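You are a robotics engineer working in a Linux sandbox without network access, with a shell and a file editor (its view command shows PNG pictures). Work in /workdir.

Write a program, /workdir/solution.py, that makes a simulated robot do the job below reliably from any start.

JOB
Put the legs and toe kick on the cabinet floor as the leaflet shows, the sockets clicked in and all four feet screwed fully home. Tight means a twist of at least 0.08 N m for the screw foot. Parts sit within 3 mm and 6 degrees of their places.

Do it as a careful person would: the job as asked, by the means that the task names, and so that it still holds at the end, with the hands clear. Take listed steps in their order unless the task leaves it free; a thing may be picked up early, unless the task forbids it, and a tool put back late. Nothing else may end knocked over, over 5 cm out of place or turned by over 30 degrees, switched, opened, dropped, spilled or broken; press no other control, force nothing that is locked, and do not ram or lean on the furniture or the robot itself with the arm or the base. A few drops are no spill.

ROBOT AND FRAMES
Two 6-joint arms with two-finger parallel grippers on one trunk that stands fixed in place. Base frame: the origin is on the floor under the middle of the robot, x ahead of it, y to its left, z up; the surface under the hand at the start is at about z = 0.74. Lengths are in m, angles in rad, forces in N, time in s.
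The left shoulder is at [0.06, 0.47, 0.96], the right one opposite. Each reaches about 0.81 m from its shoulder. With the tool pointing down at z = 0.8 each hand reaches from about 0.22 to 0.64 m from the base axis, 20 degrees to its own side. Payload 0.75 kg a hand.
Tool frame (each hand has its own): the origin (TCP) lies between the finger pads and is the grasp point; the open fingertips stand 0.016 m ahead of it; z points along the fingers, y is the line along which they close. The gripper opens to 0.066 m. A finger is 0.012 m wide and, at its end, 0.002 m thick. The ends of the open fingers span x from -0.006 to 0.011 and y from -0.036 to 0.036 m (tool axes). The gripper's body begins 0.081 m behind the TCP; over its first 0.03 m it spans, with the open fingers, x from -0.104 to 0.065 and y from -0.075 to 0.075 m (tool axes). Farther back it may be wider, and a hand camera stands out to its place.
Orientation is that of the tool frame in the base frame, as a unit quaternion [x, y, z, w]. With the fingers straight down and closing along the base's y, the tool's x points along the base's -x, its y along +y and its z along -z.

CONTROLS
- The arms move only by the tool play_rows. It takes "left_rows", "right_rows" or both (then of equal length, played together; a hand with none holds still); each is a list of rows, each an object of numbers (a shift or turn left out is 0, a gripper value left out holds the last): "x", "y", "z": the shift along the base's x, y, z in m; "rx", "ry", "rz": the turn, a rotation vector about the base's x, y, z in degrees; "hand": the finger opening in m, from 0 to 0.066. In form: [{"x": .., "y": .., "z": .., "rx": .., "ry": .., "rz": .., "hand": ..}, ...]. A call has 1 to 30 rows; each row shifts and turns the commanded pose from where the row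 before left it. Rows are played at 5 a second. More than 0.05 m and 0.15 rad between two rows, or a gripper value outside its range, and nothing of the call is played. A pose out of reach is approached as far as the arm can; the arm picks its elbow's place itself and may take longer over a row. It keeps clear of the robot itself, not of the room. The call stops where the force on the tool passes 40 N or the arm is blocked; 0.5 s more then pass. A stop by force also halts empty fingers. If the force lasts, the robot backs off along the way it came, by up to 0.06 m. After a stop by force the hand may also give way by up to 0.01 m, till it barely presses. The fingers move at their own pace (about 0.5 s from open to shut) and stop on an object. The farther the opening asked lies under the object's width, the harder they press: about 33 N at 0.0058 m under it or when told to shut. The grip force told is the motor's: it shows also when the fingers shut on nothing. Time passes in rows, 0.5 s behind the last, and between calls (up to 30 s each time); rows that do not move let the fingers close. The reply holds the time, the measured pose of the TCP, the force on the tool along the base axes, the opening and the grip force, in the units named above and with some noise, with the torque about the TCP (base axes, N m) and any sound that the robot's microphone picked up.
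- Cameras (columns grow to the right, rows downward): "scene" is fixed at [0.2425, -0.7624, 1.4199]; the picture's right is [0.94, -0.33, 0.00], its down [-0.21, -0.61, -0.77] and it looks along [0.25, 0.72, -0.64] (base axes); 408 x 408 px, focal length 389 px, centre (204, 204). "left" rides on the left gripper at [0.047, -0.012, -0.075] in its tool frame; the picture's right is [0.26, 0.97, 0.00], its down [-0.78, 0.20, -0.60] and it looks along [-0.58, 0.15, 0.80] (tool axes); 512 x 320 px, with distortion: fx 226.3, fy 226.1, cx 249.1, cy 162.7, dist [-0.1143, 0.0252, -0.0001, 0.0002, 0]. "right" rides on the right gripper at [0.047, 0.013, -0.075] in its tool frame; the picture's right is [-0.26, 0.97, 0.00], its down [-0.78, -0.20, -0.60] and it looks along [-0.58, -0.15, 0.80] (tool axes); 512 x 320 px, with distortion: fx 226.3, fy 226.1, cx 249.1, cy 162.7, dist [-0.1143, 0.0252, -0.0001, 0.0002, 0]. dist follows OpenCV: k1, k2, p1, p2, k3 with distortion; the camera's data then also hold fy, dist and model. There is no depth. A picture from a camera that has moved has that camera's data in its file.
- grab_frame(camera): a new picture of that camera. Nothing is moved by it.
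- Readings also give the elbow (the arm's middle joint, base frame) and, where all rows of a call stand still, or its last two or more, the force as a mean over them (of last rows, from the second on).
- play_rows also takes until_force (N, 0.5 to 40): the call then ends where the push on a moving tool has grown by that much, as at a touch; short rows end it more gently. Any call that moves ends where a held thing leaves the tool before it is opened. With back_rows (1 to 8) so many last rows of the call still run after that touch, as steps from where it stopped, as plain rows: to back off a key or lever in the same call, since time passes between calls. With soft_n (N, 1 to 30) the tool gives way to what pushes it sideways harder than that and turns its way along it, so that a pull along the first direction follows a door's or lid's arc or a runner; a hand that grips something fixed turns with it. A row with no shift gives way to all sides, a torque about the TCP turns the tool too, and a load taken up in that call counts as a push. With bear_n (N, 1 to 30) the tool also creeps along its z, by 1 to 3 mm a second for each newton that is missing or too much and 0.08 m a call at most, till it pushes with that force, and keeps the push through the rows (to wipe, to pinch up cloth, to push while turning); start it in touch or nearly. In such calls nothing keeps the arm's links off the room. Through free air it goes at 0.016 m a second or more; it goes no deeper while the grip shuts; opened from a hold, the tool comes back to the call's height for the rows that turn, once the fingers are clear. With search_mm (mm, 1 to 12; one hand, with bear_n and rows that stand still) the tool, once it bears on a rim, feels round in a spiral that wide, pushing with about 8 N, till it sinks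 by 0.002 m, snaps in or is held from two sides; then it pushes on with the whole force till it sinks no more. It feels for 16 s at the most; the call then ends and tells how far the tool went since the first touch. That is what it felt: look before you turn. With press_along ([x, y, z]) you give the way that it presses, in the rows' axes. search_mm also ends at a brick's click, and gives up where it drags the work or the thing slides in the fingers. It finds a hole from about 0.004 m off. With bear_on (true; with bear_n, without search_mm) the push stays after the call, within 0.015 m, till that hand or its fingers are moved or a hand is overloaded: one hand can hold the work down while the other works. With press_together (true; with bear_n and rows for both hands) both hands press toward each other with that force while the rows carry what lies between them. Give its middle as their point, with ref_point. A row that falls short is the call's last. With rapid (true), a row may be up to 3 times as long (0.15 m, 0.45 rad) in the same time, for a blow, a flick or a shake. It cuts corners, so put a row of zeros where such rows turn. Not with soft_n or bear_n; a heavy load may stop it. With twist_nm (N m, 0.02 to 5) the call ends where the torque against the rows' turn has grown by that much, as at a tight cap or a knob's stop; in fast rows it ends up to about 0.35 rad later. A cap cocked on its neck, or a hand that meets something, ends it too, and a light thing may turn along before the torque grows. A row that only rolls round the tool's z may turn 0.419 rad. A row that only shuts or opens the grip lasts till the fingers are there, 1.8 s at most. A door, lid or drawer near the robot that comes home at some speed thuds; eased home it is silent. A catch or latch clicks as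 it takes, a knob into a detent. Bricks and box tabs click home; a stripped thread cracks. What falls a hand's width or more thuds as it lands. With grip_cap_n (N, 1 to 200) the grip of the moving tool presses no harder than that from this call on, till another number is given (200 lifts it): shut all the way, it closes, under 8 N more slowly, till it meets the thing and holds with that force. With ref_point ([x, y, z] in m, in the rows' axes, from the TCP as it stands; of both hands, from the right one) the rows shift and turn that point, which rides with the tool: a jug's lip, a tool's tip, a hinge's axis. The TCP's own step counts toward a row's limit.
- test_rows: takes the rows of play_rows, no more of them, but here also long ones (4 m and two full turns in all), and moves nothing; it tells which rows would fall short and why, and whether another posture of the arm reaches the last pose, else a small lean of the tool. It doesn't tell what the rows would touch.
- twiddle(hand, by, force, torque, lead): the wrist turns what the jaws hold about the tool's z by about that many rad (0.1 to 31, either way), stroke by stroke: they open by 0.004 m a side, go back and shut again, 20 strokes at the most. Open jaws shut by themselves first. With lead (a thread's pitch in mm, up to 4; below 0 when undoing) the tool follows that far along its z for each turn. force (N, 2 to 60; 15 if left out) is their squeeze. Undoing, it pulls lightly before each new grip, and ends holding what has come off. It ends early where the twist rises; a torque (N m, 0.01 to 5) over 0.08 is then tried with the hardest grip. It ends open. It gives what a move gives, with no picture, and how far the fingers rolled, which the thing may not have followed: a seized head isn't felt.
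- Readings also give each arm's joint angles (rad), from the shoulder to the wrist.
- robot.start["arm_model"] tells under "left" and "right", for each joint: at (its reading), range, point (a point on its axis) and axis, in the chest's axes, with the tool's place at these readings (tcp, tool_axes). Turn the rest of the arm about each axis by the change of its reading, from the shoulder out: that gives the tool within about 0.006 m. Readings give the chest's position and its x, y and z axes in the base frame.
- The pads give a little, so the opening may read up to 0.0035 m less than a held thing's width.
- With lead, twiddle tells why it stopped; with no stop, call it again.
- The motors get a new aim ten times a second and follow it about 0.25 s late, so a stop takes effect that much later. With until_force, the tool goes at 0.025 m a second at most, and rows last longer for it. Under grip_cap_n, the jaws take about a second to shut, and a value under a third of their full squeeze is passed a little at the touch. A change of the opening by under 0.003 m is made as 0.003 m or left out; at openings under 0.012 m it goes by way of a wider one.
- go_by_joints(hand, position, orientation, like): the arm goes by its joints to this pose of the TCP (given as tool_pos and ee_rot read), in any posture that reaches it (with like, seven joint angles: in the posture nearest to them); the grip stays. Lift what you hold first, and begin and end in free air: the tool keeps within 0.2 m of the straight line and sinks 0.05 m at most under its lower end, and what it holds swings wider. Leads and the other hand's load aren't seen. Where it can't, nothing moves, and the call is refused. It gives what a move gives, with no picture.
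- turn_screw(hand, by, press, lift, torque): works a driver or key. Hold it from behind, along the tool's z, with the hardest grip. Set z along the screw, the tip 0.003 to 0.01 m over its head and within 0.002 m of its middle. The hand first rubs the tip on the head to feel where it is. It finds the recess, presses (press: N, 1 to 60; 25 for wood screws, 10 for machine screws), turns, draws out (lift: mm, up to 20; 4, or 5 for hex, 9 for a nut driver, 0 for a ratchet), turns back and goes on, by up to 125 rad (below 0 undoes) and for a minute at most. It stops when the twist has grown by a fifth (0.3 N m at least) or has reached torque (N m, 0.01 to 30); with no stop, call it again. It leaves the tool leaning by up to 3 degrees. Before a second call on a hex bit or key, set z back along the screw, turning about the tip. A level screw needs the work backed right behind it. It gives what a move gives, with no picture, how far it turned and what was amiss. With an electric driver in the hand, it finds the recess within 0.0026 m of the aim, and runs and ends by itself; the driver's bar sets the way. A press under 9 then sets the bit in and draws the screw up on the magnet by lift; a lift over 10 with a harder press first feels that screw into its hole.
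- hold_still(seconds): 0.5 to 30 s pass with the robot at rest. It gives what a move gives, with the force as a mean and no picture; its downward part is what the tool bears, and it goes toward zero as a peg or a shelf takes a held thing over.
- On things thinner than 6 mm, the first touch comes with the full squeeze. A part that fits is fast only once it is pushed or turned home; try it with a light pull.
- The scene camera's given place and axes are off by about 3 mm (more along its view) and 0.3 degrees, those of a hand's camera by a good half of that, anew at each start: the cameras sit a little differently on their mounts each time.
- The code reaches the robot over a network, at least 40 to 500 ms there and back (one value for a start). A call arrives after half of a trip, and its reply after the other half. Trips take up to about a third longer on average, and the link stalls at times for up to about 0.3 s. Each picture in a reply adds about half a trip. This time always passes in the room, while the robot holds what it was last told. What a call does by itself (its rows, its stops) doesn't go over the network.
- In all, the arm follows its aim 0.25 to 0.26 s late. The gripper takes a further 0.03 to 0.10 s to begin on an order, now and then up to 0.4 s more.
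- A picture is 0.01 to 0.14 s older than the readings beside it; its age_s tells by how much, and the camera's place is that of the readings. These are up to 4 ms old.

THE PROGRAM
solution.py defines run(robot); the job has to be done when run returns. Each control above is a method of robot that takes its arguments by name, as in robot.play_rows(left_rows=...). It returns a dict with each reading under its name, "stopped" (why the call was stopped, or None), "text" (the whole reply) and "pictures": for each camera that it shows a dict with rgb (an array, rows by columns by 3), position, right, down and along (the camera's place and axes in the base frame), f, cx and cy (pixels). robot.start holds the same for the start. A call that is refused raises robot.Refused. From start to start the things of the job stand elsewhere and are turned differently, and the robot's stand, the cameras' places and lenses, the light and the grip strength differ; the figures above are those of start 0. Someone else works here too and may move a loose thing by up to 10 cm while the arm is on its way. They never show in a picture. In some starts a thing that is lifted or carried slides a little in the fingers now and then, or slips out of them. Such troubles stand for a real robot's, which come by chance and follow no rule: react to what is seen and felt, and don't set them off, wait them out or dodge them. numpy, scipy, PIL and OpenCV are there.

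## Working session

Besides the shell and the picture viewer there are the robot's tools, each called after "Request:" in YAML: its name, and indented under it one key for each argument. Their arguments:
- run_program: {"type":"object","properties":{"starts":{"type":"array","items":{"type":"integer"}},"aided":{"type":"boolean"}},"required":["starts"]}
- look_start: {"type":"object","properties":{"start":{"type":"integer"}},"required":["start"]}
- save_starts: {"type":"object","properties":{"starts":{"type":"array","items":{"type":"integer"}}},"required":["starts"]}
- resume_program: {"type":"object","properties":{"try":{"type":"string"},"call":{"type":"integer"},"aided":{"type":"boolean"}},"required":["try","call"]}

Start 0 reads:
clock: 0.0
left_tool_pos: [0.3603, 0.2131, 1.0511]
left_ee_rot: [0.0, 1.0, 0.003, -0.003]
left_contact_force: [0.9, 0.6, -0.5]
left_moment: [0.0, 0.01, 0.0]
left_opening: 0.0661
left_finger_force: 0.1
left_joint angles: [0.709, 0.127, 0.0, 1.44, 0.0, 1.583, 0.707]
left_elbow: [0.1341, 0.4071, 1.25]
right_tool_pos: [0.2806, -0.0733, 1.0467]
right_ee_rot: [-0.001, 1.0, -0.004, -0.004]
right_contact_force: [0.7, 0.5, 1.1]
right_moment: [-0.02, 0.0, 0.01]
right_opening: 0.0661
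right_finger_force: 0.1
right_joint angles: [1.063, 0.346, 0.0, 1.145, 0.002, 1.663, 1.059]
right_elbow: [0.137, -0.3321, 1.222]
chest position: [0.0001, -0.0001, 0.9601]
chest axes: [[1.0, 0.0, 0.0], [0.0, 1.0, 0.0], [0.0, 0.0, 1.0]]
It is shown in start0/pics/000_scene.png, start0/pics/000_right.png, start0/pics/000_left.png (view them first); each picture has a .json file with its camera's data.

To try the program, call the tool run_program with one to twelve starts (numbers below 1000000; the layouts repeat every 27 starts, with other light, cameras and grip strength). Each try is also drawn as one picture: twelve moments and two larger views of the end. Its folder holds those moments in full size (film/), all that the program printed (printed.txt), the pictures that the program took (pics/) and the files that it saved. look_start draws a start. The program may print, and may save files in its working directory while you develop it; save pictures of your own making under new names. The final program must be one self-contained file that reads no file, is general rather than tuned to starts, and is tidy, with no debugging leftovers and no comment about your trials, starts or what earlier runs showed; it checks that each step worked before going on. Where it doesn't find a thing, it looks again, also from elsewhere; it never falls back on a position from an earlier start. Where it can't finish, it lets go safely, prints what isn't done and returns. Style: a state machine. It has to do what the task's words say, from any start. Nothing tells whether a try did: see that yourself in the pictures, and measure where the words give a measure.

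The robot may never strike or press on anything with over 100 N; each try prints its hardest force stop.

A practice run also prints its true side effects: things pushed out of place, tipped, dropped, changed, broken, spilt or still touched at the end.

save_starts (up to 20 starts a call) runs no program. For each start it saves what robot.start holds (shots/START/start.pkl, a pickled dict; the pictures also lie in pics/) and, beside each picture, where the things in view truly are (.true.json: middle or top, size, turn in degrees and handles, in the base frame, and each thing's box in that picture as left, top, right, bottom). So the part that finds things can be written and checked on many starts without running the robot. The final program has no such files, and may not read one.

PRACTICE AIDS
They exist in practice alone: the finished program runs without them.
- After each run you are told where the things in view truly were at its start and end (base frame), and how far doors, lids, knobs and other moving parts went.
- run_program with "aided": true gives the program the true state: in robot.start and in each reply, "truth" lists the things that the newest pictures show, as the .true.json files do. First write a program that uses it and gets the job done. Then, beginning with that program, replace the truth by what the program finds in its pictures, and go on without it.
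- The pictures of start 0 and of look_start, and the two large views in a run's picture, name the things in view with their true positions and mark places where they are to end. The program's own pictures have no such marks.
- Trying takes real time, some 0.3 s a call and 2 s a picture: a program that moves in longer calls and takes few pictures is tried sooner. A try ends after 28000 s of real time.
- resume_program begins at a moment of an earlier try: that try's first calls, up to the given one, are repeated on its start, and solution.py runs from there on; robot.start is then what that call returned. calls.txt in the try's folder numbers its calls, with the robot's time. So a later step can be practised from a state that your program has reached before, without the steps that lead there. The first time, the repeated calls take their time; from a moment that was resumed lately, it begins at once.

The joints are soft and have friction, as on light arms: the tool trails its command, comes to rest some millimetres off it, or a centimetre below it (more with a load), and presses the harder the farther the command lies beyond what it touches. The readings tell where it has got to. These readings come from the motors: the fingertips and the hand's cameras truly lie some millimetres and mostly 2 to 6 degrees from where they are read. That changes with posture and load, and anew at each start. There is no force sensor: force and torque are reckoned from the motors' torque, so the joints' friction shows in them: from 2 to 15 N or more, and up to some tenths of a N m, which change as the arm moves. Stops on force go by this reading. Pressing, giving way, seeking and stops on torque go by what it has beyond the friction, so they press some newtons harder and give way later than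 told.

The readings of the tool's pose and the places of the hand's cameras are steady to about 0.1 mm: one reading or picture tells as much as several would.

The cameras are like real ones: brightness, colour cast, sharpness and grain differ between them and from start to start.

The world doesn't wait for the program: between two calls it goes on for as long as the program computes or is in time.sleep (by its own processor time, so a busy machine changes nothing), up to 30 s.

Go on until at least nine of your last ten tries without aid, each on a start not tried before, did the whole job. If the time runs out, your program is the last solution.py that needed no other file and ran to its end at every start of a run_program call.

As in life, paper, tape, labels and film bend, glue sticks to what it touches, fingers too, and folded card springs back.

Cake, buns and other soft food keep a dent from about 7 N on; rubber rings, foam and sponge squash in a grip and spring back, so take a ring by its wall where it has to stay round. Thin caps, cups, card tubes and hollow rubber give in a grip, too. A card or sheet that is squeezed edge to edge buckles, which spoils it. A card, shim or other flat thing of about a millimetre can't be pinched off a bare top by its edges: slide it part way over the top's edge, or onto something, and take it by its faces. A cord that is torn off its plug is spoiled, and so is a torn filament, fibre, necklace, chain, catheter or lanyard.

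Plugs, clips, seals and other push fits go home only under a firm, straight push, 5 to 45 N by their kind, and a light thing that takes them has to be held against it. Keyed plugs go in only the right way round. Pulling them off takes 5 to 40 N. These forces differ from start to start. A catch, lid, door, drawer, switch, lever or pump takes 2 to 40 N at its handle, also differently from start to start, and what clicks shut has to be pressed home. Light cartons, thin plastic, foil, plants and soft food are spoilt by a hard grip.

```bash
cd /workdir; ls -laR . | head -50; cat start0/pics/*.json; nproc; free -g; python3 -c "import cv2, scipy, numpy; print(cv2.__version__, scipy.__version__, numpy.__version__)"; pip list 2>/dev/null
```

```text
.:
total 16
drwxr-xr-x  4 agent agent 4096 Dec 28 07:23 .
drwxr-xr-x 22 root  root  4096 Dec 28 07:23 ..
drwxr-xr-x  2 agent agent 4096 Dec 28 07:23 pics
drwxr-xr-x  3 agent agent 4096 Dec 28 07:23 start0

./pics:
total 8
drwxr-xr-x 2 agent agent 4096 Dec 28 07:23 .
drwxr-xr-x 4 agent agent 4096 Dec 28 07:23 ..

./start0:
total 12
drwxr-xr-x 3 agent agent 4096 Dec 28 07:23 .
drwxr-xr-x 4 agent agent 4096 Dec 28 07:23 ..
drwxr-xr-x 2 agent agent 4096 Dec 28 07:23 pics

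./start0/pics:
total 764
drwxr-xr-x 2 agent agent   4096 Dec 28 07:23 .
drwxr-xr-x 3 agent agent   4096 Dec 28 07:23 ..
-rw-r--r-- 1 agent agent    277 Jan  1  1970 000_left.json
-rw-r--r-- 1 agent agent 253042 Jan  1  1970 000_left.png
-rw-r--r-- 1 agent agent    279 Jan  1  1970 000_right.json
-rw-r--r-- 1 agent agent 259950 Jan  1  1970 000_right.png
-rw-r--r-- 1 agent agent    199 Jan  1  1970 000_scene.json
-rw-r--r-- 1 agent agent 243530 Jan  1  1970 000_scene.png
{"position": [0.3135, 0.1996, 1.1265], "right": [-0.2558, 0.9667, 0.0089], "down": [0.7792, 0.2008, 0.5937], "along": [0.5722, 0.1587, -0.8046], "f": 226.3, "cx": 249.1, "cy": 162.7, "fy": 226.1, "dist": [-0.1143, 0.0252, -0.0001, 0.0002, 0], "model": "radial", "age_s": 0.014}{"position": [0.2352, -0.0599, 1.1224], "right": [0.254, 0.9672, -0.0101], "down": [0.7795, -0.1986, 0.5942], "along": [0.5727, -0.1588, -0.8042], "f": 226.3, "cx": 249.1, "cy": 162.7, "fy": 226.1, "dist": [-0.1143, 0.0252, -0.0001, 0.0002, 0], "model": "radial", "age_s": 0.029}{"position": [0.2425, -0.7624, 1.4199], "right": [0.9432, -0.3323, 0.0], "down": [-0.2139, -0.6071, -0.7653], "along": [0.2543, 0.7218, -0.6437], "f": 389.2, "cx": 204.0, "cy": 204.0, "age_s": 0.013}2
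               total        used        free      shared  buff/cache   available
Mem:               3           0           3           0           0           3
Swap:              0           0           0
4.12.0 1.16.1 2.3.5
```

View /workdir/start0/pics/000_scene.png

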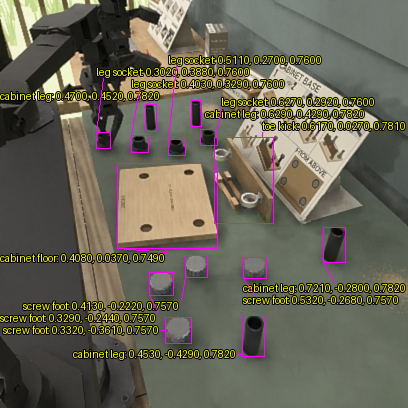

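View /workdir/start0/pics/000_right.png

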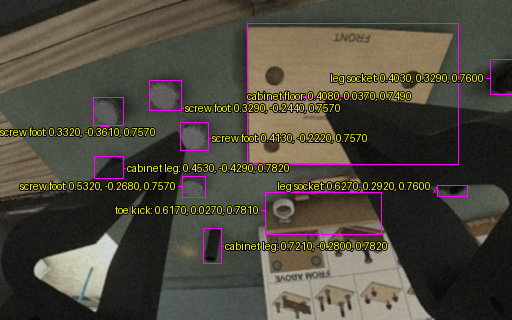

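View /workdir/start0/pics/000_left.png

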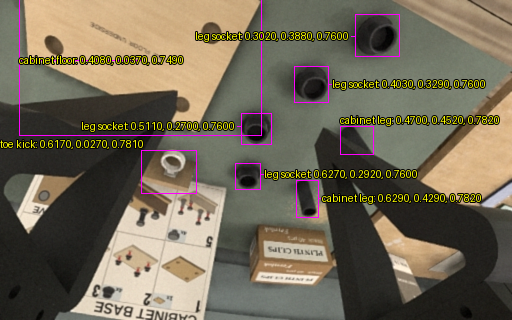

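Request:
save_starts:
  starts: [0,1,2,3,4,5,6,7,8,9,10,11,12,13,14,15,16,17,18,19]

```text
shots/0: start.pkl, pics/000_scene.true.json, pics/000_right.true.json, pics/000_left.true.json
shots/1: start.pkl, pics/000_scene.true.json, pics/000_right.true.json, pics/000_left.true.json
shots/2: start.pkl, pics/000_scene.true.json, pics/000_right.true.json, pics/000_left.true.json
shots/3: start.pkl, pics/000_scene.true.json, pics/000_right.true.json, pics/000_left.true.json
shots/4: start.pkl, pics/000_scene.true.json, pics/000_right.true.json, pics/000_left.true.json
shots/5: start.pkl, pics/000_scene.true.json, pics/000_right.true.json, pics/000_left.true.json
shots/6: start.pkl, pics/000_scene.true.json, pics/000_right.true.json, pics/000_left.true.json
shots/7: start.pkl, pics/000_scene.true.json, pics/000_right.true.json, pics/000_left.true.json
shots/8: start.pkl, pics/000_scene.true.json, pics/000_right.true.json, pics/000_left.true.json
shots/9: start.pkl, pics/000_scene.true.json, pics/000_right.true.json, pics/000_left.true.json
shots/10: start.pkl, pics/000_scene.true.json, pics/000_right.true.json, pics/000_left.true.json
shots/11: start.pkl, pics/000_scene.true.json, pics/000_right.true.json, pics/000_left.true.json
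shots/12: start.pkl, pics/000_scene.true.json, pics/000_right.true.json, pics/000_left.true.json
shots/13: start.pkl, pics/000_scene.true.json, pics/000_right.true.json, pics/000_left.true.json
shots/14: start.pkl, pics/000_scene.true.json, pics/000_right.true.json, pics/000_left.true.json
shots/15: start.pkl, pics/000_scene.true.json, pics/000_right.true.json, pics/000_left.true.json
shots/16: start.pkl, pics/000_scene.true.json, pics/000_right.true.json, pics/000_left.true.json
shots/17: start.pkl, pics/000_scene.true.json, pics/000_right.true.json, pics/000_left.true.json
shots/18: start.pkl, pics/000_scene.true.json, pics/000_right.true.json, pics/000_left.true.json
shots/19: start.pkl, pics/000_scene.true.json, pics/000_right.true.json, pics/000_left.true.json
```

Request:
save_starts:
  starts: [20,21,22,23,24,25,26,27,28,29,30,31,32,33,34,35,36,37,38,39]

```text
shots/20: start.pkl, pics/000_scene.true.json, pics/000_right.true.json, pics/000_left.true.json
shots/21: start.pkl, pics/000_scene.true.json, pics/000_right.true.json, pics/000_left.true.json
shots/22: start.pkl, pics/000_scene.true.json, pics/000_right.true.json, pics/000_left.true.json
shots/23: start.pkl, pics/000_scene.true.json, pics/000_right.true.json, pics/000_left.true.json
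shots/24: start.pkl, pics/000_scene.true.json, pics/000_right.true.json, pics/000_left.true.json
shots/25: start.pkl, pics/000_scene.true.json, pics/000_right.true.json, pics/000_left.true.json
shots/26: start.pkl, pics/000_scene.true.json, pics/000_right.true.json, pics/000_left.true.json
shots/27: start.pkl, pics/000_scene.true.json, pics/000_right.true.json, pics/000_left.true.json
shots/28: start.pkl, pics/000_scene.true.json, pics/000_right.true.json, pics/000_left.true.json
shots/29: start.pkl, pics/000_scene.true.json, pics/000_right.true.json, pics/000_left.true.json
shots/30: start.pkl, pics/000_scene.true.json, pics/000_right.true.json, pics/000_left.true.json
shots/31: start.pkl, pics/000_scene.true.json, pics/000_right.true.json, pics/000_left.true.json
shots/32: start.pkl, pics/000_scene.true.json, pics/000_right.true.json, pics/000_left.true.json
shots/33: start.pkl, pics/000_scene.true.json, pics/000_right.true.json, pics/000_left.true.json
shots/34: start.pkl, pics/000_scene.true.json, pics/000_right.true.json, pics/000_left.true.json
shots/35: start.pkl, pics/000_scene.true.json, pics/000_right.true.json, pics/000_left.true.json
shots/36: start.pkl, pics/000_scene.true.json, pics/000_right.true.json, pics/000_left.true.json
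shots/37: start.pkl, pics/000_scene.true.json, pics/000_right.true.json, pics/000_left.true.json
shots/38: start.pkl, pics/000_scene.true.json, pics/000_right.true.json, pics/000_left.true.json
shots/39: start.pkl, pics/000_scene.true.json, pics/000_right.true.json, pics/000_left.true.json
```

```bash
cd /workdir; ls -R shots/0; cat shots/0/pics/000_scene.true.json; echo; python3 -c "
import pickle
s=pickle.load(open('shots/0/start.pkl','rb'))
for k,v in s.items():
    if k=='pictures':
        for c,p in v.items(): print(c,{a:(b if a!='rgb' else b.shape) for a,b in p.items()})
    else: print(k,':',v)
"
```

```text
shots/0:
pics
start.pkl

shots/0/pics:
000_left.json
000_left.png
000_left.true.json
000_right.json
000_right.png
000_right.true.json
000_scene.json
000_scene.png
000_scene.true.json
{"time_s": 0.0, "things": [{"name": "cabinet floor", "centre": [0.408, 0.037, 0.749], "size": [0.304, 0.24, 0.018], "yaw": -101.0, "tilt": 0, "foot_top_z": [0.74, 0.758], "box": [117, 163, 217, 248]}, {"name": "cabinet leg", "centre": [0.629, 0.429, 0.782], "size": [0.032, 0.032, 0.085], "yaw": -72.0, "tilt": 0, "foot_top_z": [0.74, 0.825], "box": [191, 100, 201, 126]}, {"name": "cabinet leg", "centre": [0.47, 0.452, 0.782], "size": [0.032, 0.032, 0.085], "yaw": -34.0, "tilt": 0, "foot_top_z": [0.74, 0.825], "box": [145, 104, 156, 131]}, {"name": "cabinet leg", "centre": [0.721, -0.28, 0.782], "size": [0.032, 0.032, 0.085], "yaw": -111.0, "tilt": 0, "foot_top_z": [0.74, 0.825], "box": [323, 227, 345, 262]}, {"name": "cabinet leg", "centre": [0.453, -0.429, 0.782], "size": [0.032, 0.032, 0.085], "yaw": 62.0, "tilt": 0, "foot_top_z": [0.74, 0.825], "box": [242, 315, 264, 356]}, {"name": "toe kick", "centre": [0.617, 0.027, 0.781], "size": [0.304, 0.064, 0.082], "yaw": 88.0, "tilt":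 0, "foot_top_z": [0.74, 0.822], "box": [214, 137, 273, 223]}, {"name": "leg socket", "centre": [0.403, 0.329, 0.76], "size": [0.056, 0.056, 0.041], "yaw": 139.0, "tilt": 0, "foot_top_z": [0.74, 0.781], "box": [131, 135, 148, 152]}, {"name": "leg socket", "centre": [0.627, 0.292, 0.76], "size": [0.056, 0.056, 0.041], "yaw": 30.0, "tilt": 0, "foot_top_z": [0.74, 0.781], "box": [200, 129, 217, 145]}, {"name": "leg socket", "centre": [0.302, 0.388, 0.76], "size": [0.056, 0.056, 0.041], "yaw": -102.0, "tilt": 0, "foot_top_z": [0.74, 0.781], "box": [96, 132, 110, 148]}, {"name": "leg socket", "centre": [0.511, 0.27, 0.76], "size": [0.056, 0.056, 0.041], "yaw": -166.0, "tilt": 0, "foot_top_z": [0.74, 0.781], "box": [168, 139, 185, 155]}, {"name": "screw foot", "centre": [0.532, -0.268, 0.757], "size": [0.048, 0.048, 0.034], "yaw": -169.0, "tilt": 0, "foot_top_z": [0.74, 0.774], "box": [243, 257, 266, 278]}, {"name": "screw foot", "centre": [0.332, -0.361, 0.757], "size": [0.048, 0.048, 0.034], "yaw": -41.0, "tilt": 0, "foot_top_z": [0.74, 0.774], "box": [165, 317, 191, 343]}, {"name": "screw foot", "centre": [0.413, -0.222, 0.757], "size": [0.048, 0.048, 0.034], "yaw": -118.0, "tilt": 0, "foot_top_z": [0.74, 0.774], "box": [185, 255, 207, 277]}, {"name": "screw foot", "centre": [0.329, -0.244, 0.757], "size": [0.048, 0.048, 0.034], "yaw": -93.0, "tilt": 0, "foot_top_z": [0.74, 0.774], "box": [149, 272, 173, 295]}]}
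stopped : None
text : clock: 0.0
left_tool_pos: [0.3603, 0.2131, 1.0511]
left_ee_rot: [0.0, 1.0, 0.003, -0.003]
left_contact_force: [0.9, 0.6, -0.5]
left_moment: [0.0, 0.01, 0.0]
left_opening: 0.0661
left_finger_force: 0.1
left_joint angles: [0.709, 0.127, 0.0, 1.44, 0.0, 1.583, 0.707]
left_elbow: [0.1341, 0.4071, 1.25]
right_tool_pos: [0.2806, -0.0733, 1.0467]
right_ee_rot: [-0.001, 1.0, -0.004, -0.004]
right_contact_force: [0.7, 0.5, 1.1]
right_moment: [-0.02, 0.0, 0.01]
right_opening: 0.0661
right_finger_force: 0.1
right_joint angles: [1.063, 0.346, 0.0, 1.145, 0.002, 1.663, 1.059]
right_elbow: [0.137, -0.3321, 1.222]
chest position: [0.0001, -0.0001, 0.9601]
chest axes: [[1.0, 0.0, 0.0], [0.0, 1.0, 0.0], [0.0, 0.0, 1.0]]
clock : 0.0
left_tool_pos : [0.3603, 0.2131, 1.0511]
left_ee_rot : [0.0, 1.0, 0.003, -0.003]
left_contact_force : [0.9, 0.6, -0.5]
left_moment : [0.0, 0.01, 0.0]
left_opening : 0.0661
left_finger_force : 0.1
left_joint angles : [0.709, 0.127, 0.0, 1.44, 0.0, 1.583, 0.707]
left_elbow : [0.1341, 0.4071, 1.25]
right_tool_pos : [0.2806, -0.0733, 1.0467]
right_ee_rot : [-0.001, 1.0, -0.004, -0.004]
right_contact_force : [0.7, 0.5, 1.1]
right_moment : [-0.02, 0.0, 0.01]
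right_opening : 0.0661
right_finger_force : 0.1
right_joint angles : [1.063, 0.346, 0.0, 1.145, 0.002, 1.663, 1.059]
right_elbow : [0.137, -0.3321, 1.222]
chest position : [0.0001, -0.0001, 0.9601]
chest axes : [[1.0, 0.0, 0.0], [0.0, 1.0, 0.0], [0.0, 0.0, 1.0]]
scene {'position': array([ 0.2425, -0.7624,  1.4199]), 'right': array([ 0.9432, -0.3323,  0.    ]), 'down': array([-0.2139, -0.6071, -0.7653]), 'along': array([ 0.2543,  0.7218, -0.6437]), 'f': 389.2, 'cx': 204.0, 'cy': 204.0, 'age_s': 0.013, 'rgb': (408, 408, 3)}
right {'position': array([ 0.2352, -0.0599,  1.1224]), 'right': array([ 0.254 ,  0.9672, -0.0101]), 'down': array([ 0.7795, -0.1986,  0.5942]), 'along': array([ 0.5727, -0.1588, -0.8042]), 'f': 226.3, 'cx': 249.1, 'cy': 162.7, 'fy': 226.1, 'dist': array([-1.143e-01,  2.520e-02, -1.000e-04,  2.000e-04,  0.000e+00]), 'model': 'radial', 'age_s': 0.029, 'rgb': (320, 512, 3)}
left {'position': array([0.3135, 0.1996, 1.1265]), 'right': array([-0.2558,  0.9667,  0.0089]), 'down': array([0.7792, 0.2008, 0.5937]), 'along': array([ 0.5722,  0.1587, -0.8046]), 'f': 226.3, 'cx': 249.1, 'cy': 162.7, 'fy': 226.1, 'dist': array([-1.143e-01,  2.520e-02, -1.000e-04,  2.000e-04,  0.000e+00]), 'model': 'radial', 'age_s': 0.014, 'rgb': (320, 512, 3)}
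arm_model : {'left': {'at': [0.70791, 0.12758, 0.0, 1.44059, -0.00052, 1.58371, 0.70633], 'range': [[-3.05433, 3.05433], [-1.81514, 1.22173], [0.0, 0.0], [0.03491, 3.10669], [-3.05433, 3.05433], [-1.8326, 2.19911], [-3.05433, 3.05433]], 'point': [[0.06, 0.47, -0.0481], [0.06, 0.47, 0.0], [0.06, 0.47, 0.0], [0.1339, 0.4068, 0.29], [0.2858, 0.2767, 0.2905], [0.3618, 0.2117, 0.2908], [0.361, 0.2124, 0.1861]], 'axis': [[0.0, 0.0, -1.0], [0.6502, 0.7597, 0.0], [0.0, 0.0, 0.0], [0.6502, 0.7597, 0.0], [-0.7597, 0.6502, -0.0027], [0.6502, 0.7597, 0.0005], [0.0074, -0.007, 0.9999]], 'slides': [False, False, False, False, False, False, False], 'tcp': [0.3604, 0.2131, 0.0911], 'tool_axes': [[-1.0, 0.0008, 0.0067], [0.0008, 1.0, 0.007], [-0.0067, 0.007, -1.0]]}, 'right': {'at': [1.06256, 0.3447, 0.0, 1.14459, 0.00192, 1.66417, 1.06011], 'range': [[-3.05433, 3.05433], [-1.81514, 1.22173], [0.0, 0.0], [0.03491, 3.10669], [-3.05433, 3.05433], [-1.8326, 2.19911], [-3.05433, 3.05433]], 'point': [[0.06, -0.47, -0.048], [0.06, -0.47, 0.0], [0.06, -0.47, 0.0], [0.1366, -0.3325, 0.2622], [0.2336, -0.1583, 0.2785], [0.2821, -0.0713, 0.2866], [0.2814, -0.0723, 0.1819]], 'axis': [[0.0, 0.0, 1.0], [-0.8736, 0.4867, 0.0], [0.0, 0.0, 0.0], [-0.8736, 0.4867, 0.0], [0.4851, 0.8707, 0.0813], [-0.8737, 0.4865, 0.0019], [-0.0075, -0.0096, -0.9999]], 'slides': [False, False, False, False, False, False, False], 'tcp': [0.2807, -0.0732, 0.0869], 'tool_axes': [[-1.0, -0.0017, 0.0067], [-0.0018, 1.0, -0.0096], [-0.0067, -0.0096, -0.9999]]}}
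```

```bash
cd /workdir; mkdir -p v; cat > tools.py <<'E'
import pickle, json, numpy as np, cv2
from PIL import Image
def load(s): return pickle.load(open(f'/workdir/shots/{s}/start.pkl','rb'))
def truth(s):
    seen={}
    for c in ['scene','left','right']:
        for t in json.load(open(f'/workdir/shots/{s}/pics/000_{c}.true.json'))['things']:
            seen[(t['name'],tuple(t['centre']))]=t
    return list(seen.values())
def up(img,k,box=None,interp=cv2.INTER_CUBIC):
    if box: img=img[box[1]:box[3],box[0]:box[2]]
    return cv2.resize(img,None,fx=k,fy=k,interpolation=interp)
def save(img,name): Image.fromarray(img).save('/workdir/v/'+name)
E
python3 -c "
from tools import *
s=load(0)
save(up(s['pictures']['scene']['rgb'],3),'a.png')
save(up(s['pictures']['left']['rgb'],3),'b.png')
save(up(s['pictures']['right']['rgb'],3),'c.png')
"
```

```text
(no output)
```

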